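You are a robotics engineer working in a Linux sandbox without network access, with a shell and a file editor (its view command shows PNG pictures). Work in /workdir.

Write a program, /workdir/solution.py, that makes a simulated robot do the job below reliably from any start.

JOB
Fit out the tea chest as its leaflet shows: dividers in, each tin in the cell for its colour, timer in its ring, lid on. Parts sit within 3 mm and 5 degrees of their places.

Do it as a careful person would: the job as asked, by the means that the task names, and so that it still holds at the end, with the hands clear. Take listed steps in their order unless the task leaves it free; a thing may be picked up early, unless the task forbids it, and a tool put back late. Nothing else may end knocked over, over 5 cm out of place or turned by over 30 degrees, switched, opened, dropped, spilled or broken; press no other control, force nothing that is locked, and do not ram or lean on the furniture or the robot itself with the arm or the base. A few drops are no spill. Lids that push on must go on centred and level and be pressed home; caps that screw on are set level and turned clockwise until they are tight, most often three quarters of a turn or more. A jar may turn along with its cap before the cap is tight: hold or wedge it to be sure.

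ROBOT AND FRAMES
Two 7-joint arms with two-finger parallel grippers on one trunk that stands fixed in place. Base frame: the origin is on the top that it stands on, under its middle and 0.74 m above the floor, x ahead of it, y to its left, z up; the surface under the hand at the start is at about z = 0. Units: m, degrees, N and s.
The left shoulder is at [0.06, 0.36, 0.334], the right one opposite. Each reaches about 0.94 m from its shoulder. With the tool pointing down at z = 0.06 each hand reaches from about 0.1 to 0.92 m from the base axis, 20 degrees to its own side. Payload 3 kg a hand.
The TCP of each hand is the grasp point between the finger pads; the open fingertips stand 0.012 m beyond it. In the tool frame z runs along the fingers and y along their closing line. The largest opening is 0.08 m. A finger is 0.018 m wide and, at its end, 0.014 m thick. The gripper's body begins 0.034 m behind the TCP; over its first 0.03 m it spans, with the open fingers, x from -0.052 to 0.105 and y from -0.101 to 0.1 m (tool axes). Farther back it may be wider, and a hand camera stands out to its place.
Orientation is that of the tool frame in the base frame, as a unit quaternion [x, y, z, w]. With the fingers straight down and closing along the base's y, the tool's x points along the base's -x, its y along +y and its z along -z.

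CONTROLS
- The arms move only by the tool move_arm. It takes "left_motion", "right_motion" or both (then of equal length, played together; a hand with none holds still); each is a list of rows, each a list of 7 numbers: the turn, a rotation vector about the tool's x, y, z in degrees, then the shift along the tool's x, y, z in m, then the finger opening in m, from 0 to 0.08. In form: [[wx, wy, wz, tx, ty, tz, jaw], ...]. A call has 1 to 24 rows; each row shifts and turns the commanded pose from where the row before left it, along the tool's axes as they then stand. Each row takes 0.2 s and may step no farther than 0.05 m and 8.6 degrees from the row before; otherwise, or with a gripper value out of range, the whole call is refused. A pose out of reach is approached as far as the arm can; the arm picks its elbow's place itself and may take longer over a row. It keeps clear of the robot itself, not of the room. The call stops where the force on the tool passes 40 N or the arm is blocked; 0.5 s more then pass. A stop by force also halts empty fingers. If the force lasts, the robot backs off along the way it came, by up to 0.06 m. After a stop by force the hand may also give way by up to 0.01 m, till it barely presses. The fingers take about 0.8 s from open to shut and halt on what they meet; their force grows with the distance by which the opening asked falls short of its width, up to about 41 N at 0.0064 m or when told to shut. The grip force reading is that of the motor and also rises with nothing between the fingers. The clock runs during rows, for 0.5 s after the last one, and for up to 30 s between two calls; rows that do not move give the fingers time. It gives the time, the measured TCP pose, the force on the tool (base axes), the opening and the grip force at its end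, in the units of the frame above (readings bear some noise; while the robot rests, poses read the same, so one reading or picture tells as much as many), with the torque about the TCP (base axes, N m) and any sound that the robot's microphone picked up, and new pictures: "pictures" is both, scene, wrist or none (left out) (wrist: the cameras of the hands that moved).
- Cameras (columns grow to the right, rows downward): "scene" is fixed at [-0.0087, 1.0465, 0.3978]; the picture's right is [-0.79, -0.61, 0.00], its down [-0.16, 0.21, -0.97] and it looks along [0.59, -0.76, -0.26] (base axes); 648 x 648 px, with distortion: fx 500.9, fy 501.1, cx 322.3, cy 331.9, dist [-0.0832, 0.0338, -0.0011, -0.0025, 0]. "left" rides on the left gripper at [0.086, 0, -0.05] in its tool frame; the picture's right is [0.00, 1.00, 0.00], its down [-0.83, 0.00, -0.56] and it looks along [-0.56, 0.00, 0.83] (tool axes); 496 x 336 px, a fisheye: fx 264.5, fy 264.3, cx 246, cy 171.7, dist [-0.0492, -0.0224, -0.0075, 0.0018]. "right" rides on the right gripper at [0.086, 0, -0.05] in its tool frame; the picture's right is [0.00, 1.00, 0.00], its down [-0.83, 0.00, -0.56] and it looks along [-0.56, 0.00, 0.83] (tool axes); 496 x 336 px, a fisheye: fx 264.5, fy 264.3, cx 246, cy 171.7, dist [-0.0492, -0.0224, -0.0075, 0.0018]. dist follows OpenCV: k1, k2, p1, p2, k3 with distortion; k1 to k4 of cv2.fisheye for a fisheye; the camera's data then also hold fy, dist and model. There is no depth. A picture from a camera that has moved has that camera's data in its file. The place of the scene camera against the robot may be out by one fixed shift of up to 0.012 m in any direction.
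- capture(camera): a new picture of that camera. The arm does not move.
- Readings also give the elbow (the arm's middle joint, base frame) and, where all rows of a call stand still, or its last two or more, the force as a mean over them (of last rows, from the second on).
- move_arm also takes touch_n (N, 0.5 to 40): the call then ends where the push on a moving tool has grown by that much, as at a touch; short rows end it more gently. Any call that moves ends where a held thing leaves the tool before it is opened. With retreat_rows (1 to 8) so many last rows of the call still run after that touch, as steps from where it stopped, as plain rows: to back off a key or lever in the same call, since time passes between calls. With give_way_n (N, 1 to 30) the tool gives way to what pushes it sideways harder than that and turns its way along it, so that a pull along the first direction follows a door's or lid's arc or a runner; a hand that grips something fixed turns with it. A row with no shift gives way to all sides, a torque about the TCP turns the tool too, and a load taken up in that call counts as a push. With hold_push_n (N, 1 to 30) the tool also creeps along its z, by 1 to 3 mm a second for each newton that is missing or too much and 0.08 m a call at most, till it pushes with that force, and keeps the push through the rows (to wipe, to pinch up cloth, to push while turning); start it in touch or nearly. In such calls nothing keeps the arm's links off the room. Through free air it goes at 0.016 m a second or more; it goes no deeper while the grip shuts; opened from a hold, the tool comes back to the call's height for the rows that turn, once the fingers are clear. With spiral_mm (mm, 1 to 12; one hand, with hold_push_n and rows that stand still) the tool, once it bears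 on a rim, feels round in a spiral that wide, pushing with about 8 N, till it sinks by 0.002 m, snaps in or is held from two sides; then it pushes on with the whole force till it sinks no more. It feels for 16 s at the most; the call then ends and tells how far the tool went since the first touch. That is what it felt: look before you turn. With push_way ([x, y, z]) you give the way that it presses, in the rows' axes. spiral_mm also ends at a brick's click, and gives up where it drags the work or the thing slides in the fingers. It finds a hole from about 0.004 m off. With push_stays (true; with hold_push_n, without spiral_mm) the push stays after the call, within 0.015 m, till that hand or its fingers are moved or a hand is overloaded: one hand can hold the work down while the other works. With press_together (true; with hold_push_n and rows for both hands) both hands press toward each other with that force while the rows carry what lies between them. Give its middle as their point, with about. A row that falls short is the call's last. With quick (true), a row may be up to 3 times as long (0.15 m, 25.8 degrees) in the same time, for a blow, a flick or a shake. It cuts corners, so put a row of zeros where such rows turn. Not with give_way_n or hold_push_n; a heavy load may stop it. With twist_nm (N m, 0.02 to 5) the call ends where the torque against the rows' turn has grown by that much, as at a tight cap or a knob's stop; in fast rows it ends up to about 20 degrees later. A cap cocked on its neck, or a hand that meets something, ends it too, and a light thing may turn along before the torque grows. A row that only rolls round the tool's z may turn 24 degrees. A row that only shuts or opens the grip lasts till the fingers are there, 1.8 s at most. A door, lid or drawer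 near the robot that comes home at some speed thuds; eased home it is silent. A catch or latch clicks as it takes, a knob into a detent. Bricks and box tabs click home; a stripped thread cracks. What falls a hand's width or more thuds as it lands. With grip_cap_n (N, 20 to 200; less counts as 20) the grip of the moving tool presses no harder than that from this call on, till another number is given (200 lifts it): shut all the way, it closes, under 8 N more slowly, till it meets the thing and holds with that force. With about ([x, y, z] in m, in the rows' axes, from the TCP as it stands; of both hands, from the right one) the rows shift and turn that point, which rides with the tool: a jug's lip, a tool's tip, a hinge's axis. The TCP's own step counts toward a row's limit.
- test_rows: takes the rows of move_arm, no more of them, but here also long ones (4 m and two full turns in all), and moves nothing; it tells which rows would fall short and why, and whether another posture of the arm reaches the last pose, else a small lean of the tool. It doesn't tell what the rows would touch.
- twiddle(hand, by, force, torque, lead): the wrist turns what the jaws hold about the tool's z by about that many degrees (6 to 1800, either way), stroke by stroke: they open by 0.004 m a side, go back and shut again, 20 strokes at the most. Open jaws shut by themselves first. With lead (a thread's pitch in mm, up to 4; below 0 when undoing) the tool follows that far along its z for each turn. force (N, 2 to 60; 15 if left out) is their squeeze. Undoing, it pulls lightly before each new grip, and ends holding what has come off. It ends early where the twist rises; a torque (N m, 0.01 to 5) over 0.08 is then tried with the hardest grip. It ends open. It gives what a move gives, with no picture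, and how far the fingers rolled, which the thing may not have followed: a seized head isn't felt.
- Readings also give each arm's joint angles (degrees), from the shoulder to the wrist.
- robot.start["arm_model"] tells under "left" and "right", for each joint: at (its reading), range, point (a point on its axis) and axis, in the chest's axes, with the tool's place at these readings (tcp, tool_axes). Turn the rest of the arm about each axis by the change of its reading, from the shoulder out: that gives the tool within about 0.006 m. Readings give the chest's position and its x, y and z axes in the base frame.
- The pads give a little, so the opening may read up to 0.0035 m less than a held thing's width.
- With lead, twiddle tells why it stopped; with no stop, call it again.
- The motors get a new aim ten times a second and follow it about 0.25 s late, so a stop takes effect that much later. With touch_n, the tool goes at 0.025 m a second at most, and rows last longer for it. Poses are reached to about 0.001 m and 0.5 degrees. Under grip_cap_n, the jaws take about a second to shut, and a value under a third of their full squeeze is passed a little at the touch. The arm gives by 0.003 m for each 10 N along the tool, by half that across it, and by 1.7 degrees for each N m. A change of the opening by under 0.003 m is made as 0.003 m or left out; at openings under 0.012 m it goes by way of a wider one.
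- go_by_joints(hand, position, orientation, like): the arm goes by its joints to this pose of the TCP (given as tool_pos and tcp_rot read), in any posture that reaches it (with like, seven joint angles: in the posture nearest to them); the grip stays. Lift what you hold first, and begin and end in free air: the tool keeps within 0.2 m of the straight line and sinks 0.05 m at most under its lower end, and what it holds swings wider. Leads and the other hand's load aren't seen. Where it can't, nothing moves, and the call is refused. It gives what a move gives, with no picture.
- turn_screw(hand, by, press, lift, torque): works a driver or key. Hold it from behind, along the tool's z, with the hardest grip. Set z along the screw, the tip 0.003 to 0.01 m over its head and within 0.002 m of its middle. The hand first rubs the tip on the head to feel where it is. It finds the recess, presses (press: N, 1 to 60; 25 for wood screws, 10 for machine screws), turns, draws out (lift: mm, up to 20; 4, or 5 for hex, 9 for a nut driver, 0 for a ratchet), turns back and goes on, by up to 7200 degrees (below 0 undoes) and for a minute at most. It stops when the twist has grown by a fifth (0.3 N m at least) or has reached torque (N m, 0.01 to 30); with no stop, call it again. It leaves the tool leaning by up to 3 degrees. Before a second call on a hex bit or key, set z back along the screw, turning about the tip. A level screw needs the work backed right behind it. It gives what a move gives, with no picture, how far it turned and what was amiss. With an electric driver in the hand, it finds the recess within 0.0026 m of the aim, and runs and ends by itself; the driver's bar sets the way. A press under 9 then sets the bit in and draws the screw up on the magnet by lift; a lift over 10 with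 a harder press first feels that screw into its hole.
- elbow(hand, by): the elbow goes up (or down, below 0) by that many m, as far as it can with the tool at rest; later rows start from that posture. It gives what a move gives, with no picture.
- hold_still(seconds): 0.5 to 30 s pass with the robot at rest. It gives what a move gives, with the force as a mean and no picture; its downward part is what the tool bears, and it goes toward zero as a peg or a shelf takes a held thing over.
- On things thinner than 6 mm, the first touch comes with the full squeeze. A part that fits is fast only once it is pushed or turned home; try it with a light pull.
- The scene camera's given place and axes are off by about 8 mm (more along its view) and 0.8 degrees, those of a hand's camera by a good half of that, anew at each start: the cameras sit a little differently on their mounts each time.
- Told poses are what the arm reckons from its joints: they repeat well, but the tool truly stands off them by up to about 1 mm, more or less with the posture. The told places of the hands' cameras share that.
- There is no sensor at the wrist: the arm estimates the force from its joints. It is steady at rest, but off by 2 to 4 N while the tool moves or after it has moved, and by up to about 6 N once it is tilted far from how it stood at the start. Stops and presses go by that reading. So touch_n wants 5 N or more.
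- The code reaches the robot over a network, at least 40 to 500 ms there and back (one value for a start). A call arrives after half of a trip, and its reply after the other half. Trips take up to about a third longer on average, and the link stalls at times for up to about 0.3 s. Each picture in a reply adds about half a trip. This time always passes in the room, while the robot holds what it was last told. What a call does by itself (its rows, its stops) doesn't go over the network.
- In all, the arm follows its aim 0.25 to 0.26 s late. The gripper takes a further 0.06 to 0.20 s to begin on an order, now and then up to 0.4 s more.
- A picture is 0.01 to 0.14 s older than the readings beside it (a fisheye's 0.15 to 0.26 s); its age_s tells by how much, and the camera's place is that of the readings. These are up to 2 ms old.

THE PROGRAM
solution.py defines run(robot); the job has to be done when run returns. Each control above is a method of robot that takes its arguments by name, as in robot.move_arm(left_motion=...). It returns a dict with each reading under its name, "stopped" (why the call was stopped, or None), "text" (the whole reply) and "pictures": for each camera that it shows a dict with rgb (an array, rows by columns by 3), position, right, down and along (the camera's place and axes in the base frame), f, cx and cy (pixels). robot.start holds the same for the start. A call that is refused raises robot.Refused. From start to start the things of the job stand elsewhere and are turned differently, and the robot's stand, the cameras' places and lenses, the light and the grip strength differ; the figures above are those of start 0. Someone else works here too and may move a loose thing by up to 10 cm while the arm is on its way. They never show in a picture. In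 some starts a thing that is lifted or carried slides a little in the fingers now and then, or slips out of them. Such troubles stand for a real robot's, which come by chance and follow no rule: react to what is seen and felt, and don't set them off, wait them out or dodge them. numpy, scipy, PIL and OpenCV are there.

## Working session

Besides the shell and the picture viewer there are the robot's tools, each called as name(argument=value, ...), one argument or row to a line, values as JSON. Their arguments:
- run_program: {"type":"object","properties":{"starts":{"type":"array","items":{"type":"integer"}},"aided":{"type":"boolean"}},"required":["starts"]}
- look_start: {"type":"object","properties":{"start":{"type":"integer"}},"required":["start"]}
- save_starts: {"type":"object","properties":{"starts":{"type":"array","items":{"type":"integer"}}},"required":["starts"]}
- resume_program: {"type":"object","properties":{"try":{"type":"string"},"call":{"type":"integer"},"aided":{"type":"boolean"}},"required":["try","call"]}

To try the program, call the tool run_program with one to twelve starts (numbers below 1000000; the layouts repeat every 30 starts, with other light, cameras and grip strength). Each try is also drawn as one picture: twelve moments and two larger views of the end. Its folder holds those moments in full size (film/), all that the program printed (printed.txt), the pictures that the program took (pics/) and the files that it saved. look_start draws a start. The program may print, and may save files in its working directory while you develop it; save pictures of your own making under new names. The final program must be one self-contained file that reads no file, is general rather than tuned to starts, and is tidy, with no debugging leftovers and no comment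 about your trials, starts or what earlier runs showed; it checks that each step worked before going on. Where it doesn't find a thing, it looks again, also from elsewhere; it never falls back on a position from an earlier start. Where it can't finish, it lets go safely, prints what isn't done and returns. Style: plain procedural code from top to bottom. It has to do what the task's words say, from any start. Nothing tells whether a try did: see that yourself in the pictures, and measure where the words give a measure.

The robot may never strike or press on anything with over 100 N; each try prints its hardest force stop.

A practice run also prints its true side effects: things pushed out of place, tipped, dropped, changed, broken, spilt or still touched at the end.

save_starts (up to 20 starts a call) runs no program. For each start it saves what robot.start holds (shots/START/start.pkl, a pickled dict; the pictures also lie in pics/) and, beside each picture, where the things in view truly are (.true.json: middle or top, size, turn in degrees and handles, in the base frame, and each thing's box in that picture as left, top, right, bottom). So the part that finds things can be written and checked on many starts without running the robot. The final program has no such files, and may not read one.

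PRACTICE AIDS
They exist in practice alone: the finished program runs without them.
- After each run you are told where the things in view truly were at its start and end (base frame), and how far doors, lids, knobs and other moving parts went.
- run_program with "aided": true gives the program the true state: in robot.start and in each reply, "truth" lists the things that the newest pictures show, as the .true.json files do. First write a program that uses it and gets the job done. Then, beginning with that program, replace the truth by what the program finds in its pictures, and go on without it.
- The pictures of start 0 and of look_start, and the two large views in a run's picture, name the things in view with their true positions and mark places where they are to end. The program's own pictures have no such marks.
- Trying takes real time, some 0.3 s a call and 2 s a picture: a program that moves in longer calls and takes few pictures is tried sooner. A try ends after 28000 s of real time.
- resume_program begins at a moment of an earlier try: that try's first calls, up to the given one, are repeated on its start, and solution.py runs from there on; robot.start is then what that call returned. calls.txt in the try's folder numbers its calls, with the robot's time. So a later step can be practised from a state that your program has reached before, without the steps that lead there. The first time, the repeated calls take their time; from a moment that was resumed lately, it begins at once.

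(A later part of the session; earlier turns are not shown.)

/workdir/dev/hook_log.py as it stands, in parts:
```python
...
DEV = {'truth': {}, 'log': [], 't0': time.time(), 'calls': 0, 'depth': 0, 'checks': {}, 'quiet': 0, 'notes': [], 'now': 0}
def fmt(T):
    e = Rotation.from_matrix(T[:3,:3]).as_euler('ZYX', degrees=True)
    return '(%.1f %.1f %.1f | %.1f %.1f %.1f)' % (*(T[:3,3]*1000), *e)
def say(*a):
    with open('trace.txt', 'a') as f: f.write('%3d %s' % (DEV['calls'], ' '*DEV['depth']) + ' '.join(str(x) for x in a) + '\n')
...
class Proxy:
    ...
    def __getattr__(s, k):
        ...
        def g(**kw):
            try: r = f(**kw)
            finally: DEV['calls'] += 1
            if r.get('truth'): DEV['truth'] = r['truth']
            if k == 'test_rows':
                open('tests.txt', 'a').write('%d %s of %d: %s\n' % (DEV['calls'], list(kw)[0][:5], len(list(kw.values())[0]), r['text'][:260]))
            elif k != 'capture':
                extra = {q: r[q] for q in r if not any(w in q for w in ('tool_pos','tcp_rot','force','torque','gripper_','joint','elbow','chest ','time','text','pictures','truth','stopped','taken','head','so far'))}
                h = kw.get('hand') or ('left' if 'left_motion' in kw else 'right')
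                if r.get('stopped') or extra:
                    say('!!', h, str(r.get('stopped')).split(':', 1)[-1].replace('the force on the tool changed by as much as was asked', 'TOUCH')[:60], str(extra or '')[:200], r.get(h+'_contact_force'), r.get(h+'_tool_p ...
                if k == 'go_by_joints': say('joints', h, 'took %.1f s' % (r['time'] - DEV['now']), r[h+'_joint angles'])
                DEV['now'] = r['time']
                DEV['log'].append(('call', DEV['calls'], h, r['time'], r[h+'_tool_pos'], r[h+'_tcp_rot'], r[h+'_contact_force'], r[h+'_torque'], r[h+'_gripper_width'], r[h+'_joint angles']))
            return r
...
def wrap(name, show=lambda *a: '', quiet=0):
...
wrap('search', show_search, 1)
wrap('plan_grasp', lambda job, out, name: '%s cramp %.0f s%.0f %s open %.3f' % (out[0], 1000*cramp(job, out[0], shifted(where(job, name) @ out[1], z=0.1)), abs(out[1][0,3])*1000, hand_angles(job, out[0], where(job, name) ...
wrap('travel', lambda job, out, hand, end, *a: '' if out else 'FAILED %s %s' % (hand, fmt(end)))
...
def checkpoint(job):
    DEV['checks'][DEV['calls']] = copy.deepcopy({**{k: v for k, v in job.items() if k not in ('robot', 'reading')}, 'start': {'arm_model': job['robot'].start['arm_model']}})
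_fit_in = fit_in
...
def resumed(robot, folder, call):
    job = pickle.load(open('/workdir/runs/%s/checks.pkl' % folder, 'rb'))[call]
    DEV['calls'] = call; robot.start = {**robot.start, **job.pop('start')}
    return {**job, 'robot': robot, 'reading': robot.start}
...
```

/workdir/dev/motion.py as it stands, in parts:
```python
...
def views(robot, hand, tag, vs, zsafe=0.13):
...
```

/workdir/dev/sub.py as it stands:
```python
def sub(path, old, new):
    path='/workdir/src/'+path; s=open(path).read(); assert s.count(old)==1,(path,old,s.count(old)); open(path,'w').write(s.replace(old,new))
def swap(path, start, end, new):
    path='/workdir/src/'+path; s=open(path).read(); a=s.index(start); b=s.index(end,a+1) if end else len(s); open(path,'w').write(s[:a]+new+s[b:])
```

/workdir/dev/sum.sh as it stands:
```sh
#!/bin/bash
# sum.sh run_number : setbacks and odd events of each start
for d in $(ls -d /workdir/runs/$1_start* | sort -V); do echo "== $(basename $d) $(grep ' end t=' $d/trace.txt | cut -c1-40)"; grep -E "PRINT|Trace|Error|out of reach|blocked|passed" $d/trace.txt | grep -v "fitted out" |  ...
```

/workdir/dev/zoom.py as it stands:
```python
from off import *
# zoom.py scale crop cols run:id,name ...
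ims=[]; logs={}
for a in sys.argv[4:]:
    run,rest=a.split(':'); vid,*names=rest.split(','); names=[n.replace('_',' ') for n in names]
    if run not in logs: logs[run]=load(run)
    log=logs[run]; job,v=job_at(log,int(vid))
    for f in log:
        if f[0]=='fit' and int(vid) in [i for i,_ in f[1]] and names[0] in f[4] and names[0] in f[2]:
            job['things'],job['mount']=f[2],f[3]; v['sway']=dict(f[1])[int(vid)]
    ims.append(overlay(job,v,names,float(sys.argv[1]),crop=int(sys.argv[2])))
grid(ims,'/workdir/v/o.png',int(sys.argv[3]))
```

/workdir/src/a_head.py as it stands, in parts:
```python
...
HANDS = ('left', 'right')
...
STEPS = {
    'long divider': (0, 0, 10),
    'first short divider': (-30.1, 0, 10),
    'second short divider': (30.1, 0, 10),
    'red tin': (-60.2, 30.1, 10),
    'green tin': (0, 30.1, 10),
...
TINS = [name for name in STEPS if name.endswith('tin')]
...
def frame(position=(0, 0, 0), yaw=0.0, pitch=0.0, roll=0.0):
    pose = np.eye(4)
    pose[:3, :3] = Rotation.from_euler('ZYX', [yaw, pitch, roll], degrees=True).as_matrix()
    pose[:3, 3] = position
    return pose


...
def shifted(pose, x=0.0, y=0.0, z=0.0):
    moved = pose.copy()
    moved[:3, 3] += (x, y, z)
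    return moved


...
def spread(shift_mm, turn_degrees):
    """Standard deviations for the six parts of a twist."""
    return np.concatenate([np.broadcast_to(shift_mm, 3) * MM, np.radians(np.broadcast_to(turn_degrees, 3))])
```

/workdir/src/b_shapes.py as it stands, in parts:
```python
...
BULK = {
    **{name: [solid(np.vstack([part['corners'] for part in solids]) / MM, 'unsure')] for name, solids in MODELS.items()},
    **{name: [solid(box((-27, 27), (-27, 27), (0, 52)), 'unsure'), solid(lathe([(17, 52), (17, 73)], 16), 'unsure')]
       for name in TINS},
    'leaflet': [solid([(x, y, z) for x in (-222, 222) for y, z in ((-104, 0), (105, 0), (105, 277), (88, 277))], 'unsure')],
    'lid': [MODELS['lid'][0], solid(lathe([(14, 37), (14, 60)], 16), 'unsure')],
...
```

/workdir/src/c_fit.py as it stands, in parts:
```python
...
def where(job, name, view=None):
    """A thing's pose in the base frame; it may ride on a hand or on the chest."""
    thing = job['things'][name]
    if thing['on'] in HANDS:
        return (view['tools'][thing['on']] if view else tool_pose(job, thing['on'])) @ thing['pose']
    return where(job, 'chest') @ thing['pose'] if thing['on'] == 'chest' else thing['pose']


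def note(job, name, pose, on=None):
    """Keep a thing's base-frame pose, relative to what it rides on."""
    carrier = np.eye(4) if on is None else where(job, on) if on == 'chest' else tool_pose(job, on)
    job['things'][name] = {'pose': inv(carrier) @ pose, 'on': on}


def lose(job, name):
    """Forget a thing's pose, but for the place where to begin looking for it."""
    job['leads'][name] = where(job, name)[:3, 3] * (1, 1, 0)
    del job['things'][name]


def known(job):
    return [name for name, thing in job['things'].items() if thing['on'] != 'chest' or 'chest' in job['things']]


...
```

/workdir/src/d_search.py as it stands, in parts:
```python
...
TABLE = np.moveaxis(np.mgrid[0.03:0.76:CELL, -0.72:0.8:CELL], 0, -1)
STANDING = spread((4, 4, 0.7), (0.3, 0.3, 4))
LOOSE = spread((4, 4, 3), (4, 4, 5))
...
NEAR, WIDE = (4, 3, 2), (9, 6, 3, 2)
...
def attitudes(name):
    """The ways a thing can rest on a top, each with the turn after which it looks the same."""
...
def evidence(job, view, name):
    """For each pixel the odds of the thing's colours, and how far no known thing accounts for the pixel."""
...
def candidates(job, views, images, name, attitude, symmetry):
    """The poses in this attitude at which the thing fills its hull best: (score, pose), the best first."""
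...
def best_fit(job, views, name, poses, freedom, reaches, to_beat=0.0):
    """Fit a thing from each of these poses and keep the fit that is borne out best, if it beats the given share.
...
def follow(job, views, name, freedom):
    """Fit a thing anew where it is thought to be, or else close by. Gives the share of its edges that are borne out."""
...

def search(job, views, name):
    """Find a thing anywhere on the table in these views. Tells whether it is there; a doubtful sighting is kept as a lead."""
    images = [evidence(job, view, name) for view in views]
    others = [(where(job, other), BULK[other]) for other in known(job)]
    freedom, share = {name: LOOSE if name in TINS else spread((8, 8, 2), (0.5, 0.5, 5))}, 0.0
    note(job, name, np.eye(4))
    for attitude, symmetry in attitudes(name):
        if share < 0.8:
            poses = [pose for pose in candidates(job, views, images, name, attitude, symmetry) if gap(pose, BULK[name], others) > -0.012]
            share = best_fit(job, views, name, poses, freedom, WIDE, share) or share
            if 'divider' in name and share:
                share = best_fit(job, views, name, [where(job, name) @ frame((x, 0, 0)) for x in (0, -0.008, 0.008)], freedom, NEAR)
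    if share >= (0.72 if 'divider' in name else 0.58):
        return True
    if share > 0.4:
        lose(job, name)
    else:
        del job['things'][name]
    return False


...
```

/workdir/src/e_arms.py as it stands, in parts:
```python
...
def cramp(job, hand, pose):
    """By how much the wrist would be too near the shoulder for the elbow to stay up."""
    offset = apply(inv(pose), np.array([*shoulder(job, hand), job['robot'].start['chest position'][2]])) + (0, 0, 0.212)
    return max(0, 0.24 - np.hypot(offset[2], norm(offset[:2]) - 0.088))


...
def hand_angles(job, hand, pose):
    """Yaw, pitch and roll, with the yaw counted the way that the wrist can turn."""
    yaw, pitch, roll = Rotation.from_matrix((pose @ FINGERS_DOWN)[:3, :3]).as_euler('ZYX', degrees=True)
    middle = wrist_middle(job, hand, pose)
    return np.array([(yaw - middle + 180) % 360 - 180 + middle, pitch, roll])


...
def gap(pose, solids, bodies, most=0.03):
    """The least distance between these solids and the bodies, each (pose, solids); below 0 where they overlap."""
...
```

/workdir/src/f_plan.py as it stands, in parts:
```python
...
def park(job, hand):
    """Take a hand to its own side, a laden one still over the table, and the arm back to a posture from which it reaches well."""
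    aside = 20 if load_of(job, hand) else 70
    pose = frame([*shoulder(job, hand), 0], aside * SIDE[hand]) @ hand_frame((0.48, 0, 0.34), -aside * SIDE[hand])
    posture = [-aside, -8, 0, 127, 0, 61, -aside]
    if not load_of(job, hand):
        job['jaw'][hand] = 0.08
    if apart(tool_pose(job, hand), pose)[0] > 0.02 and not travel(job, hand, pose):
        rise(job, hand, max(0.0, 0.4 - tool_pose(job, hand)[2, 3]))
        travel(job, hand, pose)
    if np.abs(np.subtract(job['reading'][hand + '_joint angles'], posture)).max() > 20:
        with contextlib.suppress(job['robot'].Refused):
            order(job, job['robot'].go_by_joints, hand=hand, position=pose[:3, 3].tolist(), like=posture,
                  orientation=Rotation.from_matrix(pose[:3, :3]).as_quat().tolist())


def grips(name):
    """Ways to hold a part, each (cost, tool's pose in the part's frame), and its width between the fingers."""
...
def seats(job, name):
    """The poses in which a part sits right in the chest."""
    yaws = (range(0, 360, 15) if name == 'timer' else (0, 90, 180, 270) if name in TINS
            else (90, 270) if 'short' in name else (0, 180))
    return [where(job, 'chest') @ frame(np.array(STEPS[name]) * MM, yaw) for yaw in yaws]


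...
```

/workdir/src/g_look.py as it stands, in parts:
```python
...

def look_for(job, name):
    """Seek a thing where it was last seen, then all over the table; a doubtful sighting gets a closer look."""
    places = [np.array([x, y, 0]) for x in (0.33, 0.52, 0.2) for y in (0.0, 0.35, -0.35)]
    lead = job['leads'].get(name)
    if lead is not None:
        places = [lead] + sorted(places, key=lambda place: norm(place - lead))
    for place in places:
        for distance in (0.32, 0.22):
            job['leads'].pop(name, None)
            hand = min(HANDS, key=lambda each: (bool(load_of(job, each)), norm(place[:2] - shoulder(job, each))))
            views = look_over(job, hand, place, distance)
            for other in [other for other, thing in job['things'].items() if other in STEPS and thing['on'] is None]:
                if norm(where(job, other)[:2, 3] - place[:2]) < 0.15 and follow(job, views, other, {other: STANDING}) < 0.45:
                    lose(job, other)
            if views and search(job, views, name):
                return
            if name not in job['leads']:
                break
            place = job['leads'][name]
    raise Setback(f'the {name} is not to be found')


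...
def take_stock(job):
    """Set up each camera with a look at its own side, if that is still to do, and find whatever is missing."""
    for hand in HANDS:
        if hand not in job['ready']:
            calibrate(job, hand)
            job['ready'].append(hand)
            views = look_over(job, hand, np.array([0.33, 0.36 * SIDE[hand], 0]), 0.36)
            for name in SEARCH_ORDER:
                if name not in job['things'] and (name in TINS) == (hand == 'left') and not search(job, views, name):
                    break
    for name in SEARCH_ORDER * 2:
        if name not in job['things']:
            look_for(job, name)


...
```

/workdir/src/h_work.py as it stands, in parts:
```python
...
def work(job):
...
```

```bash
cd /workdir/dev && python - <<'E'
from sub import *
swap('d_search.py','def search','    if share >= (0.72','''def guesses(job, views, name):
    """Batches of poses that a thing may have, each with its spread: on the table and, for the part at work, in or on the chest."""
    images = [evidence(job, view, name) for view in views]
    others = [(where(job, other), BULK[other]) for other in known(job) if other != name]
    for attitude, symmetry in attitudes(name):
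        poses = [pose for pose in candidates(job, views, images, name, attitude, symmetry) if gap(pose, BULK[name], others) > -0.012]
        yield poses, LOOSE if name in TINS else spread((8, 8, 2), (0.5, 0.5, 5))
    if name == job['to do'][0]:
        yield [shifted(seats(job, name)[0], z=up) for up in (0.003, 0.012, 0.025, 0.045)], LOOSE
        for attitude, symmetry in attitudes(name):
            poses = candidates(job, views, images, name, shifted(attitude, z=0.054), symmetry)
            poses = [pose for pose in poses if gap(pose, BULK[name], others) < 0.015][:2]
            yield [pose @ frame(pitch=pitch, roll=roll) for pose in poses for pitch in (0, -18, 18) for roll in (0, -18, 18)], LOOSE


def search(job, views, name):
    """Find a thing anywhere in these views. Tells whether it is there; a doubtful sighting is kept as a lead."""
    share = 0.0
    note(job, name, np.eye(4))
    for poses, loose in guesses(job, views, name):
        share = best_fit(job, views, name, poses, {name: loose}, WIDE, share + 0.04) or share
        if 'divider' in name and share:
            share = best_fit(job, views, name, [where(job, name) @ frame((x, 0, 0)) for x in (0, -0.008, 0.008)], {name: loose}, NEAR)
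        if share >= 0.8:
            break
''')
sub('g_look.py',"""            for other in [other for other, thing in job['things'].items() if other in STEPS and thing['on'] is None]:
                if norm(where(job, other)[:2, 3] - place[:2]) < 0.15 and follow(job, views, other, {other: STANDING}) < 0.45:
                    lose(job, other)
""","""            if views and name == job['to do'][0]:
                review(job, views, place)
""")
sub('g_look.py',"def look_for(job, name):",'''def review(job, views, place):
    """Lose those parts about a place that no longer stand as noted: a fallen part may have struck them."""
    for name in [name for name in STEPS if name in job['things'] and job['things'][name]['on'] is None]:
        if norm(where(job, name)[:2, 3] - place[:2]) < 0.13 and follow(job, views, name, {name: STANDING}) < 0.45:
            lose(job, name)


def look_for(job, name):''')
sub('h_work.py',"    for hand in HANDS:\n        with contextlib.suppress(Setback):\n            park(job, hand)\n","    for hand in HANDS:\n        with contextlib.suppress(Setback):\n            park(job, hand)\n")
E
cd .. && python - <<'E'
s=open('dev/hook_log.py').read()
s=s.replace("""wrap('plan_grasp', lambda job, out, name: '%s cramp %.0f s%.0f %s open %.3f' % (out[0], 1000*cramp(job, out[0], shifted(where(job, name) @ out[1], z=0.1)), abs(out[1][0,3])*1000, hand_angles(job, out[0], where(job, name) @ out[1]).round(0), out[2]))""",
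"""def show_grasp(job, out, name):
    g = grips(name)[0][out[1]][1]
    return '%s #%d cramp %.0f s%.0f %s open %.3f' % (out[0], out[1], 1000*cramp(job, out[0], shifted(where(job, name) @ g, z=0.1)), abs(g[0,3])*1000, hand_angles(job, out[0], where(job, name) @ g).round(0), out[2])
wrap('plan_grasp', show_grasp)
wrap('put_down', lambda job, out, hand, name: fmt(where(job, name)))
_watch = watch
def watch(job, hand, name, own):
    out = _watch(job, hand, name, own)
    if out:
        first = [e[1] for e in DEV['log'] if e[0] == 'view' and e[1]['id'] == out[0]['id']][0]
        say('watch', out[0]['id'], fmt(inv(first['told']) @ out[0]['told'])); first['told'] = out[0]['told']
    return out""")
s=s.replace("robot.start = {**robot.start, **job.pop('start')}","robot.start = {**robot.start, **job.pop('start')}; job.setdefault('bare', np.zeros(TABLE.shape[:2]))")
s=s.replace("for k, v in job.items() if k not in ('robot', 'reading')}","for k, v in job.items() if k not in ('robot', 'reading')}, 'bare': job['bare'].astype(np.float16)")
s=s.replace("                if k == 'go_by_joints'","                if 'left_joint angles' in r and k == 'move_arm' and abs(r[h+'_tool_pos'][1]) > 0.75 and not DEV.get('pk'+h): DEV['pk'+h] = 1; say('parked', h, r[h+'_joint angles'])\n                if k == 'go_by_joints'")
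s=s.replace("            try: r = f(**kw)\n","            try: r = f(**kw)\n            except s.Refused as x: say('REFUSED', k, str(x)[:80]); raise\n")
open('dev/hook_log.py','w').write(s)
E
cat > dev/h_x.py <<'E'
def dev_run(robot):
    job = resumed(robot, '015_start38', 416)
    for h in HANDS: job['jaw'][h] = 0.08
    job['to do'] = ['black tin']
    work(job)
E
grep -n "^4[01][0-9] " runs/015_start38/trace.txt | tail -8; dev/build.sh dev/hook_log.py dev/h_x.py
```

```text
356:412  !! move_arm left None {'hardest press of base, trunk or arm so far': '46 N', 'stops so far': 2} [-1.2, 0.1, -0.1] [0.3535, 0.3048, 0.0755] 0.0332
357:412  set_jaw 0.0332
358:413  !! move_arm left None {'hardest press of base, trunk or arm so far': '46 N', 'stops so far': 2} [1.7, 3.5, -3.0] [0.3535, 0.305, 0.1002] 0.0332
359:414  - line_up
360:416  !! move_arm left stopped in row 5 (left hand): the held thing left  {'hardest press of base, trunk or arm so far': '46 N', 'stops so far': 2} [-0.3, 1.0, -2.4] [0.354, 0.3054, 0.1734] 0.0
361:416  PRINT black tin: the black tin slipped out of the fingers
362:416 > black tin 1 t=751 real 1220
363:418  !! move_arm left None {'hardest press of base, trunk or arm so far': '46 N', 'stops so far': 2} [2.0, 2.3, -0.5] [0.289, 0.4203, 0.2916] 0.0
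1326 lines
```

resume_program(
  try="015_start38",
  call=416,
  aided=true,
)

```text
start 38: the program ran to its end; ended at 912 s after 99 calls; force stops 0; side effects: teas black is still touched; picture: runs/017_start38/film.png
truly, at the start (base frame, m): tea chest middle [0.363, 0.05, 0.031], turned -87.0 degrees; long divider middle [0.223, -0.31, 0.029], turned -77.0 degrees; short divider middle [0.262, -0.258, 0.029], turned 13.0 degrees; short divider middle [0.311, -0.248, 0.029], turned 13.0 degrees; red tea tin middle [0.445, 0.441, 0.041], turned 13.0 degrees; green tea tin middle [0.323, 0.421, 0.041], turned 163.0 degrees; blue tea tin middle [0.446, 0.324, 0.041], turned -78.0 degrees; black tea tin middle [0.354, 0.305, 0.041], turned -78.0 degrees; orange tea tin middle [0.262, 0.285, 0.041], turned -78.0 degrees; sand timer middle [0.311, -0.371, 0.039], turned -77.0 degrees; tea chest lid middle [0.422, -0.256, 0.034], turned -77.0 degrees; tea chest leaflet middle [0.585, 0.035, 0.133], turned -89.0 degrees; filter hopper middle [0.93, 0.04, 0.313], turned 40.0 degrees; filter jug lid middle [0.93, 0.04, 0.393], turned 40.0 degrees; parts tray middle [0.345, 0.365, 0.007], turned -78.0 degrees; water filter jug middle [0.946, 0.054, 0.225], turned 40.0 degrees
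truly, at the end (base frame, m): tea chest middle [0.363, 0.053, 0.031], turned -87.0 degrees; long divider middle [0.391, 0.067, 0.039], turned -86.0 degrees; short divider middle [0.385, 0.14, 0.044], turned 5.0 degrees; short divider middle [0.368, 0.026, 0.055], turned 130.0 degrees; red tea tin middle [0.331, 0.127, 0.055], turned -87.0 degrees; green tea tin middle [0.389, 0.08, 0.071], turned 101.0 degrees; blue tea tin middle [0.446, 0.324, 0.041], turned -78.0 degrees; yellow tea tin middle [0.232, 0.396, 0.041], turned -87.0 degrees; black tea tin middle [0.332, 0.076, 0.135], turned -177.0 degrees; orange tea tin middle [0.262, 0.285, 0.041], turned -78.0 degrees; sand timer middle [0.311, -0.371, 0.039], turned -77.0 degrees; tea chest lid middle [0.421, -0.256, 0.034], turned -77.0 degrees; tea chest leaflet middle [0.59, 0.036, 0.133], turned -90.0 degrees; parts tray middle [0.345, 0.365, 0.007], turned -78.0 degrees; parts tray middle [0.347, -0.283, 0.01], turned -77.0 degrees
9 setbacks; ['black tin: the chest is not where it was']
```

```bash
cd /workdir && grep -v "^[0-9]* *!! .*hardest" runs/017_start38/trace.txt | cut -c1-140 | head -40; ls runs/015_start38 runs/015_start38/film; python - <<'E'
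import cv2,glob,numpy as np
a=cv2.imread('/workdir/runs/015_start38/film.png'); b=cv2.imread('/workdir/runs/017_start38/film.png')
cv2.imwrite('/workdir/v/o.png',np.vstack([a[600:],b[600:]]))
E
```

```text
416 > black tin 0 t=737 real 972
418  parked right [-58.9, -12.1, -10.7, 130.8, -2.4, 61.2, -68.2]
427  fit [421, 424, 427] orange tin 0.93 d(0.4 0.1 0.3 | 0.4 -0.0 0.0)
427  search [421, 424, 427] black tin 0.84 (352.6 304.1 4.0 | 101.4 1.2 -0.2)
427  - pick_up
429  parked left [-44.7, -13.0, -24.1, 130.6, -5.8, 61.4, -65.5]
431  joints left took 1.5 s [-69.1, -11.9, -1.0, 130.8, 0.0, 61.1, -70.0]
433  plan_grasp left #6 cramp 0 s0 [11. 10. -1.] open 0.052
436  fit [436] black tin 0.80 d(0.3 -0.5 -0.2 | 0.6 -0.1 0.0)
438  fit [438] black tin 0.81 d(0.3 -0.4 -0.1 | -0.1 -0.1 -0.1)
440  set_jaw 0.0332
442  - line_up
445  fit [445] chest 0.68 d(-4.1 1.2 0.3 | 0.3 -0.1 0.1)
445  fit [445] black tin 0.83 d(0.6 5.0 0.9 | -0.2 -0.7 3.7)
448  !! left  TOUCH; the commanded pose now lies on the row's line, as fa  [3.1, 3.2, -2.6] [0.3295, 0.0763, 0.1713] 0.0332
448  move short left by (2.9 -2.0 -26.3 | -0.1 0.1 0.6) (0.2 -32.3 99.8 | 90.1 0.6 0.1)
448  PRINT black tin: the black tin did not get down to the chest
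448 > black tin 1 t=792 real 1060
449  - line_up
452  fit [452] chest 0.70 d(0.1 0.0 0.2 | -0.1 -0.0 0.0)
452  fit [452] black tin 0.30 d(0.3 0.8 3.2 | 0.1 -0.1 0.6)
452  PRINT black tin: the black tin is not seen well in the fingers
452 > black tin 2 t=794 real 1071
453  - line_up
456  fit [456] chest 0.73 d(0.2 -0.1 0.0 | -0.0 -0.1 0.0)
456  fit [456] black tin 0.23 d(0.0 -0.1 0.8 | 0.5 0.1 0.0)
456  REFIT [456] black tin 0.36 d(-1.3 -25.8 0.9 | -0.2 0.3 -22.0)
456  PRINT black tin: the black tin is not seen well in the fingers
456 > black tin 3 t=803 real 1095
457  - line_up
460  fit [460] chest 0.65 d(-0.1 0.1 -0.2 | 0.0 -0.0 -0.0)
460  fit [460] black tin 0.39 d(-0.1 0.8 -0.3 | 0.3 -0.1 0.7)
460  PRINT black tin: the black tin is not seen well in the fingers
460 > black tin 4 t=814 real 1128
461  - line_up
464  fit [464] chest 0.66 d(-0.2 -0.1 0.2 | -0.1 -0.1 0.0)
464  fit [464] black tin 0.38 d(0.1 1.4 0.6 | 0.0 -0.0 0.8)
464  REFIT [464] black tin 0.55 d(-0.5 -12.9 0.3 | -0.3 0.3 -11.6)
467  !! left  TOUCH; the commanded pose now lies on the row's line, as fa  [0.5, -0.1, -3.4] [0.3313, 0.075, 0.1618] 0.0329
467  move short left by (10.7 -0.5 -12.6 | -0.1 -0.2 -0.1) (0.4 -30.2 89.8 | 90.0 -0.1 -0.2)
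runs/015_start38:
calls.txt
checks.pkl
film
film.png
log.pkl
pics
printed.txt
solution.py
trace.txt

runs/015_start38/film:
00_0s.png
01_31s.png
02_68s.png
03_100s.png
04_132s.png
05_181s.png
06_238s.png
07_304s.png
08_387s.png
09_516s.png
10_643s.png
11_774s.png
```

View /workdir/v/o.png

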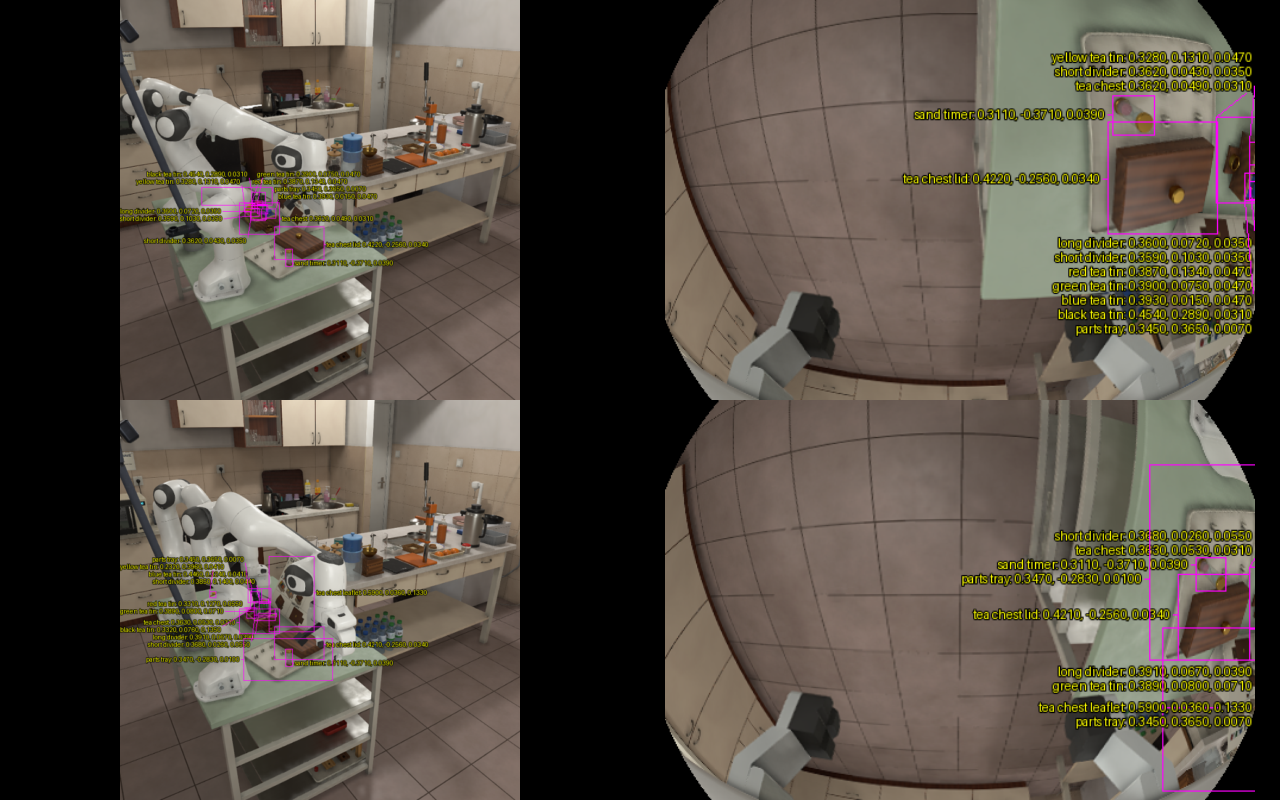

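```bash
cd /workdir/dev && python - <<'E'
from sub import *
sub('f_plan.py',"[-aside, -8, 0, 127, 0, 61, -aside]","[-aside, -12, 0, 131, 0, 61, -aside]")
E
cd ..
python - <<'E'
s=open('/workdir/dev/hook_log.py').read()
s=s.replace("""                if 'left_joint angles' in r and k == 'move_arm' and abs(r[h+'_tool_pos'][1]) > 0.75 and not DEV.get('pk'+h): DEV['pk'+h] = 1; say('parked', h, r[h+'_joint angles'])\n""","")
open('/workdir/dev/hook_log.py','w').write(s)
s=open('/workdir/dev/sum.sh').read()
s=s.replace("PRINT|Trace|Error|out of reach|blocked|passed","PRINT|Trace|Error|out of reach|blocked|passed|leant|REFUSED|SAB")
open('/workdir/dev/sum.sh','w').write(s)
E
dev/build.sh dev/hook_log.py
```

```text
1318 lines
```

run_program(
  starts=[42,51,63],
  aided=true,
)

```text
start 42: the program ran to its end; ended at 474 s after 215 calls; force stops 0; side effects: none; picture: runs/018_start42/film.png
truly, at the start (base frame, m): tea chest middle [0.341, 0.15, 0.031], turned -81.0 degrees; long divider middle [0.212, -0.203, 0.029], turned -78.0 degrees; short divider middle [0.253, -0.152, 0.029], turned 12.0 degrees; short divider middle [0.302, -0.142, 0.029], turned 12.0 degrees; red tea tin middle [0.426, 0.518, 0.041], turned -78.0 degrees; green tea tin middle [0.334, 0.498, 0.041], turned -78.0 degrees; blue tea tin middle [0.446, 0.424, 0.041], turned -78.0 degrees; yellow tea tin middle [0.209, 0.505, 0.045], turned -136.0 degrees; black tea tin middle [0.354, 0.405, 0.041], turned -78.0 degrees; orange tea tin middle [0.262, 0.385, 0.041], turned -78.0 degrees; sand timer middle [0.325, -0.299, 0.039], turned 19.0 degrees; tea chest lid middle [0.412, -0.152, 0.034], turned -78.0 degrees; tea chest leaflet middle [0.58, 0.135, 0.133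], turned -90.0 degrees; parts tray middle [0.345, 0.465, 0.007], turned -78.0 degrees; filter hopper middle [0.93, 0.14, 0.313], turned 40.0 degrees; water filter jug middle [0.946, 0.154, 0.225], turned 40.0 degrees
truly, at the end (base frame, m): tea chest middle [0.341, 0.15, 0.031], turned -81.0 degrees; long divider middle [0.337, 0.173, 0.035], turned -81.0 degrees; short divider middle [0.253, -0.152, 0.029], turned 12.0 degrees; short divider middle [0.302, -0.142, 0.029], turned 12.0 degrees; red tea tin middle [0.426, 0.518, 0.041], turned -78.0 degrees; green tea tin middle [0.334, 0.498, 0.041], turned -78.0 degrees; blue tea tin middle [0.446, 0.424, 0.041], turned -78.0 degrees; yellow tea tin middle [0.209, 0.505, 0.045], turned -136.0 degrees; black tea tin middle [0.354, 0.405, 0.041], turned -78.0 degrees; orange tea tin middle [0.262, 0.385, 0.041], turned -78.0 degrees; sand timer middle [0.325, -0.299, 0.039], turned 19.0 degrees; tea chest lid middle [0.389, -0.172, 0.034], turned -78.0 degrees
10 setbacks; ['Not done: first short divider, second short divider, red tin, green tin, blue tin, yellow tin, black tin, orange tin, timer, lid']

start 51: the program ran to its end; ended at 1015 s after 579 calls; force stops 0; side effects: none; picture: runs/018_start51/film.png
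truly, at the start (base frame, m): tea chest middle [0.368, 0.057, 0.031], turned -96.0 degrees; long divider middle [0.216, -0.344, 0.029], turned -78.0 degrees; short divider middle [0.256, -0.292, 0.029], turned 12.0 degrees; short divider middle [0.305, -0.281, 0.029], turned 12.0 degrees; red tea tin middle [0.419, 0.462, 0.041], turned 12.0 degrees; green tea tin middle [0.349, 0.404, 0.041], turned -81.0 degrees; blue tea tin middle [0.468, 0.328, 0.041], turned 18.0 degrees; yellow tea tin middle [0.234, 0.395, 0.041], turned 177.0 degrees; black tea tin middle [0.395, 0.28, 0.041], turned 101.0 degrees; orange tea tin middle [0.271, 0.294, 0.041], turned -81.0 degrees; sand timer middle [0.305, -0.404, 0.039], turned -78.0 degrees; tea chest lid middle [0.415, -0.29, 0.034], turned -78.0 degrees; tea chest leaflet middle [0.579, 0.0, 0.133], turned -89.0 degrees; filter hopper middle [0.93, 0.04, 0.313], turned 40.0 degrees; filter jug lid middle [0.93, 0.04, 0.393], turned 40.0 degrees; water filter jug middle [0.946, 0.054, 0.225], turned 40.0 degrees
truly, at the end (base frame, m): tea chest middle [0.368, 0.057, 0.031], turned -96.0 degrees; long divider middle [0.37, 0.08, 0.035], turned 84.0 degrees; short divider middle [0.368, 0.05, 0.035], turned 85.0 degrees; short divider middle [0.373, 0.11, 0.035], turned 84.0 degrees; red tea tin middle [0.406, 0.138, 0.047], turned -95.0 degrees; green tea tin middle [0.4, 0.078, 0.047], turned 174.0 degrees; blue tea tin middle [0.395, 0.018, 0.047], turned -96.0 degrees; yellow tea tin middle [0.345, 0.142, 0.047], turned 84.0 degrees; black tea tin middle [0.34, 0.084, 0.047], turned -6.0 degrees; orange tea tin middle [0.334, 0.023, 0.047], turned -95.0 degrees; sand timer middle [0.207, 0.013, 0.035], turned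 42.0 degrees; tea chest lid middle [0.415, -0.29, 0.034], turned -78.0 degrees
11 setbacks; ['Not done: timer, lid']

start 63: the program ran to its end; ended at 1472 s after 805 calls; force stops 0; side effects: none; picture: runs/018_start63/film.png
truly, at the start (base frame, m): tea chest middle [0.295, 0.0, 0.031], turned -90.0 degrees; long divider middle [0.251, -0.408, 0.029], turned -71.0 degrees; short divider middle [0.285, -0.352, 0.029], turned 19.0 degrees; short divider middle [0.332, -0.336, 0.029], turned 19.0 degrees; red tea tin middle [0.427, 0.374, 0.041], turned -79.0 degrees; green tea tin middle [0.302, 0.398, 0.041], turned 126.0 degrees; blue tea tin middle [0.445, 0.279, 0.041], turned -79.0 degrees; yellow tea tin middle [0.212, 0.325, 0.041], turned -79.0 degrees; black tea tin middle [0.343, 0.225, 0.041], turned 118.0 degrees; orange tea tin middle [0.26, 0.232, 0.041], turned -2.0 degrees; sand timer middle [0.346, -0.458, 0.039], turned -71.0 degrees; tea chest lid middle [0.443, -0.332, 0.034], turned -71.0 degrees; tea chest leaflet middle [0.572, -0.025, 0.133], turned -83.0 degrees; parts tray middle [0.345, 0.323, 0.007], turned -79.0 degrees; filter hopper middle [0.93, -0.01, 0.313], turned 40.0 degrees; water filter jug middle [0.946, 0.004, 0.225], turned 40.0 degrees
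truly, at the end (base frame, m): tea chest middle [0.296, -0.001, 0.031], turned -90.0 degrees; long divider middle [0.296, 0.023, 0.035], turned 90.0 degrees; red tea tin middle [0.327, 0.083, 0.047], turned -180.0 degrees; green tea tin middle [0.327, 0.023, 0.047], turned 0.0 degrees; yellow tea tin middle [0.267, 0.082, 0.047], turned 180.0 degrees; black tea tin middle [0.266, 0.024, 0.047], turned 90.0 degrees; sand timer middle [0.296, -0.101, 0.045], turned 16.0 degrees; tea chest lid middle [0.296, 0.023, 0.084], turned -90.0 degrees
14 setbacks; ['The chest is fitted out.']
```

```bash
cd /workdir; N=16 W=130 dev/sum.sh 018
```

```text
== 018_start42 215  end t=474 real 693
131  PRINT first short divider: the hand did not get down to the first short divider
215  PRINT first short divider: there is no way to take hold of the first short divider
215  PRINT Not done: first short divider, second short divider, red tin, green tin, blue tin, yellow tin, black tin, orange tin, t
== 018_start51 579  end t=1015 real 1628
276  PRINT blue tin: the blue tin is not where it was
456  PRINT timer: the timer did not go down
579  PRINT Not done: timer, lid
== 018_start63 805  end t=1472 real 2408
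152  PRINT first short divider: the first short divider did not go down
357  PRINT second short divider: the second short divider did not go down
461  PRINT red tin: the red tin is not where it was
517  PRINT green tin: the green tin slipped out of the fingers
601  PRINT yellow tin: the yellow tin slipped out of the fingers
```

```bash
cd /workdir && awk '$1>=105 && $1<=150' runs/018_start42/trace.txt | cut -c1-170; echo; awk '$1>=425 && $1<=480' runs/018_start51/trace.txt | cut -c1-170; echo; awk '$1>=130 && $1<=200' runs/018_start63/trace.txt | cut -c1-170
```

```text
108  settle (0.2 0.1 65.9 | 179.9 0.2 -0.1)
108  - lower
112  lower (-0.1 0.1 10.3 | 180.0 0.1 -0.1) F [0.8, 4.7, 2.6]
114  - check
117  fit [117] chest 0.78 d(0.9 0.3 0.3 | -0.0 -0.1 0.1)
117  fit [117] long divider 0.99 d(-0.1 -0.0 -0.0 | 0.1 0.0 -0.4)
117 > first short divider 0 t=248 real 387
117  - pick_up
121  joints right took 1.5 s [-69.1, -11.9, -0.8, 130.9, -0.3, 60.8, -69.6]
123  plan_grasp right #4 cramp 0 s27 [102.  25.  -0.] open 0.022
127  fit [127] first short divider 0.52 d(1.0 0.0 -0.0 | 0.0 0.0 0.0)
129  fit [129] first short divider 0.51 d(-0.1 0.4 0.1 | -0.1 -0.0 0.0)
130  !! right  TOUCH; the commanded pose now lies on the row's line, as fa  [2.3, 2.4, 1.5] [0.2971, -0.1148, 0.057] 0.0219
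130  move short right by (2.6 -0.9 -4.7 | -0.5 0.5 -0.3) 
131  PRINT first short divider: the hand did not get down to the first short divider
131 > first short divider 1 t=276 real 422
141  fit [135, 138, 141] second short divider 0.92 d(-1.5 -0.5 0.1 | -0.0 -0.0 0.0)
141  fit [135, 138, 141] lid 0.19 d(1.0 6.8 0.0 | 0.5 0.0 -0.1)
141  REFIT [135, 138, 141] lid 0.44 d(-14.6 0.6 0.7 | -0.2 0.2 0.0)
141  search [135, 138, 141] first short divider 0.61 NO

425  lower (60.4 -30.8 10.3 | 90.0 -0.1 -0.1) F [0.5, -1.0, 6.3]
427  - check
430  fit [430] chest 0.82 d(-0.2 0.3 0.2 | -0.0 -0.0 -0.1)
430  agreement [430] orange tin fill 0.74 spill 0.06
430 > timer 0 t=788 real 1240
430  - pick_up
435  plan_grasp right #60 cramp 0 s0 [-0. 25.  0.] open 0.044
438  fit [438] timer 0.81 d(-0.3 0.5 0.1 | -0.0 0.1 -0.0)
440  fit [440] timer 0.81 d(0.0 0.2 0.2 | 0.7 0.0 -0.0)
442  set_jaw 0.0247
444  - line_up
448  fit [448] chest 0.87 d(-0.5 0.8 -0.3 | -0.3 0.5 -0.1)
448  fit [448] timer 0.48 d(1.1 -0.8 -0.8 | -0.6 -0.2 -0.7)
448  REFIT [448] timer 0.70 d(6.1 1.1 -0.5 | 0.0 -5.6 0.0)
452  fit [452] chest 0.70 d(-1.0 0.8 -0.1 | -0.5 -0.0 -0.0)
454  settle (124.0 0.3 27.2 | -165.3 0.1 -0.1)
454  - lower
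455  !! right  TOUCH; the commanded pose now lies on the row's line, as fa  [1.6, 0.6, 1.5] [0.3577, -0.0417, 0.0878] 0.0247
455  move short right by (5.1 0.6 -9.6 | 0.1 -0.1 -0.1) (123.5 -0.4 20.8 | -165.4 -0.0 -0.1)
456  PRINT timer: the timer did not go down
456 > timer 1 t=831 real 1305
457  - line_up
460  fit [460] chest 0.90 d(1.0 -1.0 0.2 | 0.5 -0.0 -0.0)
460  fit [460] timer 0.61 d(-0.7 -0.2 0.4 | -0.2 0.9 -0.2)
464  fit [464] chest 0.70 d(-0.4 0.1 -0.1 | -0.1 0.1 -0.1)
465  settle (124.1 -0.4 27.5 | -164.7 0.0 0.3)
465  - lower
466  !! right  TOUCH; the commanded pose now lies on the row's line, as fa  [1.6, 0.9, 0.9] [0.358, -0.0429, 0.0882] 0.0247
466  move short right by (5.4 0.6 -10.1 | -0.0 -0.0 -0.2) (123.9 -1.0 21.5 | -164.8 -0.0 0.5)
467  PRINT timer: the timer did not go down
467 > timer 2 t=847 real 1337
468  - line_up
471  fit [471] chest 0.89 d(0.4 0.0 0.2 | 0.1 -0.0 -0.0)
471  fit [471] timer 0.66 d(-0.7 -0.1 0.1 | -0.2 -0.0 -0.3)
475  fit [475] chest 0.67 d(-0.5 0.2 -0.2 | -0.2 0.0 -0.0)
476  settle (123.9 -0.1 27.0 | -165.2 -0.2 0.1)
476  - lower
477  !! right  TOUCH; the commanded pose now lies on the row's line, as fa  [1.8, -0.8, 3.1] [0.3591, -0.0421, 0.0882] 0.0247
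477  move short right by (5.3 -0.1 -10.2 | -0.0 0.0 0.2) (123.4 0.3 21.5 | -165.0 -0.1 -0.0)
478  PRINT timer: the timer did not go down
478 > timer 3 t=863 real 1368
479  - line_up

130  set_jaw 0.0032
132  - line_up
141  watch 139 (-1.7 -1.0 0.0 | -0.1 -0.1 0.0)
141  fit [136, 139] chest 0.93 d(0.0 0.1 0.2 | 0.1 -0.1 0.1)
141  fit [136, 139] first short divider 0.92 d(1.6 -0.3 -1.3 | 0.0 0.3 -0.1)
145  fit [145] chest 0.89 d(-0.1 -0.2 -0.1 | 0.0 -0.0 -0.0)
148  settle (-30.3 0.2 65.5 | -89.9 0.1 0.0)
148  - lower
151  !! right  TOUCH; the commanded pose now lies on the row's line, as fa  [0.0, 0.7, 3.8] [0.3232, 0.0541, 0.1005] 0.0035
151  move short right by (17.3 -0.1 -39.2 | 0.0 -0.4 0.0) (-30.2 1.4 52.7 | -89.9 0.5 0.0)
152  PRINT first short divider: the first short divider did not go down
152 > first short divider 1 t=307 real 489
153  - line_up
161  watch 159 (-1.9 -1.1 0.4 | -0.1 -0.1 0.0)
161  fit [156, 159] chest 0.92 d(-0.0 -0.1 -0.0 | -0.0 -0.0 0.1)
161  fit [156, 159] first short divider 0.96 d(-0.9 0.1 -1.1 | 0.1 1.8 -0.1)
165  fit [165] chest 0.90 d(-0.2 0.2 0.1 | -0.0 -0.0 0.0)
169  settle (-30.1 0.6 65.2 | -89.9 0.1 0.0)
169  - lower
173  !! right  TOUCH; the commanded pose now lies on the row's line, as fa  [-1.0, -0.5, 0.3] [0.3233, 0.0546, 0.0822] 0.0032
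173  move short right by (11.0 0.0 -21.6 | 0.0 0.2 0.1) (-30.2 0.1 34.3 | -89.9 -0.2 0.1)
174  PRINT first short divider: the first short divider did not go down
174 > first short divider 2 t=354 real 583
175  - line_up
183  watch 181 (-1.8 -1.0 -0.1 | -0.0 -0.1 0.0)
183  fit [178, 181] chest 0.93 d(-0.1 -0.2 0.1 | 0.1 0.0 -0.0)
183  fit [178, 181] first short divider 0.94 d(0.7 -0.2 0.5 | -0.0 -0.2 -0.0)
187  fit [187] chest 0.91 d(-0.0 0.1 -0.2 | 0.0 0.1 0.1)
188  settle (-30.1 0.4 65.4 | -90.0 -0.2 -0.1)
188  - lower
191  !! right  TOUCH; the commanded pose now lies on the row's line, as fa  [-1.0, -1.0, 1.8] [0.3241, 0.0549, 0.1015] 0.0032
191  move short right by (19.4 0.7 -39.5 | 0.3 0.0 0.2) (-30.7 0.8 54.0 | -90.2 -0.2 0.2)
192  PRINT first short divider: the first short divider did not go down
192 > first short divider 3 t=388 real 645
193  - line_up
```

```bash
cd /workdir && awk '$1>=118 && $1<=460' runs/018_start63/trace.txt | grep -E "plan_grasp|short divider 0\.|settle|move short|lower \(" | sed 's/first short divider/1st/; s/second short divider/2nd/; s/move short right by ([^)]*)/STOP/' | cut -c1-100; grep -l spiral dev/*.py runs/*/solution.py | head -3
```

```text
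123  plan_grasp right #5 cramp 2 s27 [-71.  25.   0.] open 0.022
126  fit [126] 1st 0.86 d(-0.6 -1.4 0.1 | 0.2 -0.0 0.1)
128  fit [128] 1st 0.72 d(-0.6 0.3 0.3 | -0.0 0.0 -0.0)
141  fit [136, 139] 1st 0.92 d(1.6 -0.3 -1.3 | 0.0 0.3 -0.1)
148  settle (-30.3 0.2 65.5 | -89.9 0.1 0.0)
151  STOP (-30.2 1.4 52.7 | -89.9 0.5 0.0)
161  fit [156, 159] 1st 0.96 d(-0.9 0.1 -1.1 | 0.1 1.8 -0.1)
169  settle (-30.1 0.6 65.2 | -89.9 0.1 0.0)
173  STOP (-30.2 0.1 34.3 | -89.9 -0.2 0.1)
183  fit [178, 181] 1st 0.94 d(0.7 -0.2 0.5 | -0.0 -0.2 -0.0)
188  settle (-30.1 0.4 65.4 | -90.0 -0.2 -0.1)
191  STOP (-30.7 0.8 54.0 | -90.2 -0.2 0.2)
201  fit [196, 199] 1st 0.96 d(-0.4 0.1 -0.3 | -0.0 0.1 0.0)
214  settle (-29.9 0.5 65.3 | -89.9 -0.1 -0.0)
219  STOP (-30.3 0.9 31.4 | -90.3 -0.1 0.3)
229  fit [224, 227] 1st 0.92 d(0.8 -0.2 0.5 | -0.0 -1.1 -0.0)
236  settle (-30.1 0.2 65.2 | -89.7 0.0 -0.1)
240  STOP (-29.9 0.3 35.9 | -89.7 -0.4 0.1)
250  fit [245, 248] 1st 0.94 d(0.7 0.1 0.8 | -0.0 -0.8 0.0)
256  settle (-30.3 0.2 65.2 | -90.0 0.2 -0.1)
259  STOP (-30.3 1.5 52.3 | -90.0 -0.0 0.2)
269  fit [264, 267] 1st 0.95 d(-3.9 -0.5 -3.8 | 0.2 5.1 -0.1)
282  settle (-29.2 0.1 65.2 | -90.2 0.0 0.0)
287  STOP (-30.3 0.6 33.1 | -90.2 -0.1 0.1)
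297  fit [292, 295] 1st 0.94 d(0.8 0.0 0.8 | -0.1 -0.8 -0.0)
310  settle (-30.8 0.1 65.4 | -90.2 -0.2 0.1)
315  lower (-30.3 0.3 11.0 | -90.2 -0.2 0.1) F [0.4, 1.2, 1.7]
320  fit [320] 1st 0.82 d(-0.0 -0.0 0.0 | -0.0 -0.0 -0.1)
326  plan_grasp right #7 cramp 23 s27 [-71.  32.   0.] open 0.022
329  fit [329] 2nd 0.87 d(-0.4 -0.8 0.1 | 0.1 -0.0 0.0)
331  fit [331] 2nd 0.86 d(-0.1 -0.1 0.4 | 0.0 -0.0 0.0)
346  fit [339, 343] 2nd 0.92 d(2.0 -0.2 -1.2 | 0.1 0.1 -0.2)
353  settle (30.2 0.4 65.5 | -90.0 0.2 -0.2)
356  STOP (29.9 0.0 51.9 | -90.1 -0.1 -0.0)
368  fit [361, 365] 2nd 0.93 d(0.2 -0.1 -0.3 | 0.2 0.3 -0.2)
379  settle (29.9 0.1 65.3 | -90.0 0.1 -0.1)
382  STOP (29.9 1.7 53.8 | -90.2 0.1 0.1)
394  fit [387, 391] 2nd 0.93 d(-0.4 0.0 -0.3 | 0.1 0.6 -0.0)
399  settle (30.1 0.0 66.2 | -90.0 0.0 -0.2)
403  STOP (29.9 0.4 33.7 | -89.9 -0.3 -0.1)
415  fit [408, 412] 2nd 0.93 d(0.0 0.1 0.2 | 0.0 -0.3 -0.0)
422  settle (30.1 0.1 65.5 | -89.9 0.1 0.1)
424  STOP (30.2 1.6 54.1 | -89.8 0.2 0.1)
436  fit [429, 433] 2nd 0.94 d(-0.2 -0.1 -0.2 | -0.1 0.3 -0.0)
442  settle (29.7 0.0 65.2 | -90.0 -0.1 -0.1)
447  STOP (29.5 -0.2 10.0 | -90.0 -0.1 -0.1)
447  lower (29.5 -0.2 10.0 | -90.0 -0.1 -0.1) F [0.0, 0.8, 2.2]
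452  fit [452] 2nd 0.71 d(-0.0 0.3 -0.1 | 0.1 0.0 -0.2)
458  plan_grasp left #12 cramp 0 s0 [12. 10.  0.] open 0.052
```

```bash
cd /workdir/dev && python zoom.py 3 420 4 018_start51:448,timer,chest 018_start51:452,timer,chest 018_start51:460,timer,chest 018_start51:475,timer,chest 018_start63:136,first_short_divider,chest 018_start63:139,first_short_divider,chest 018_start63:145,first_short_divider,chest 018_start63:187,first_short_divider,chest
```

```text
(no output)
```

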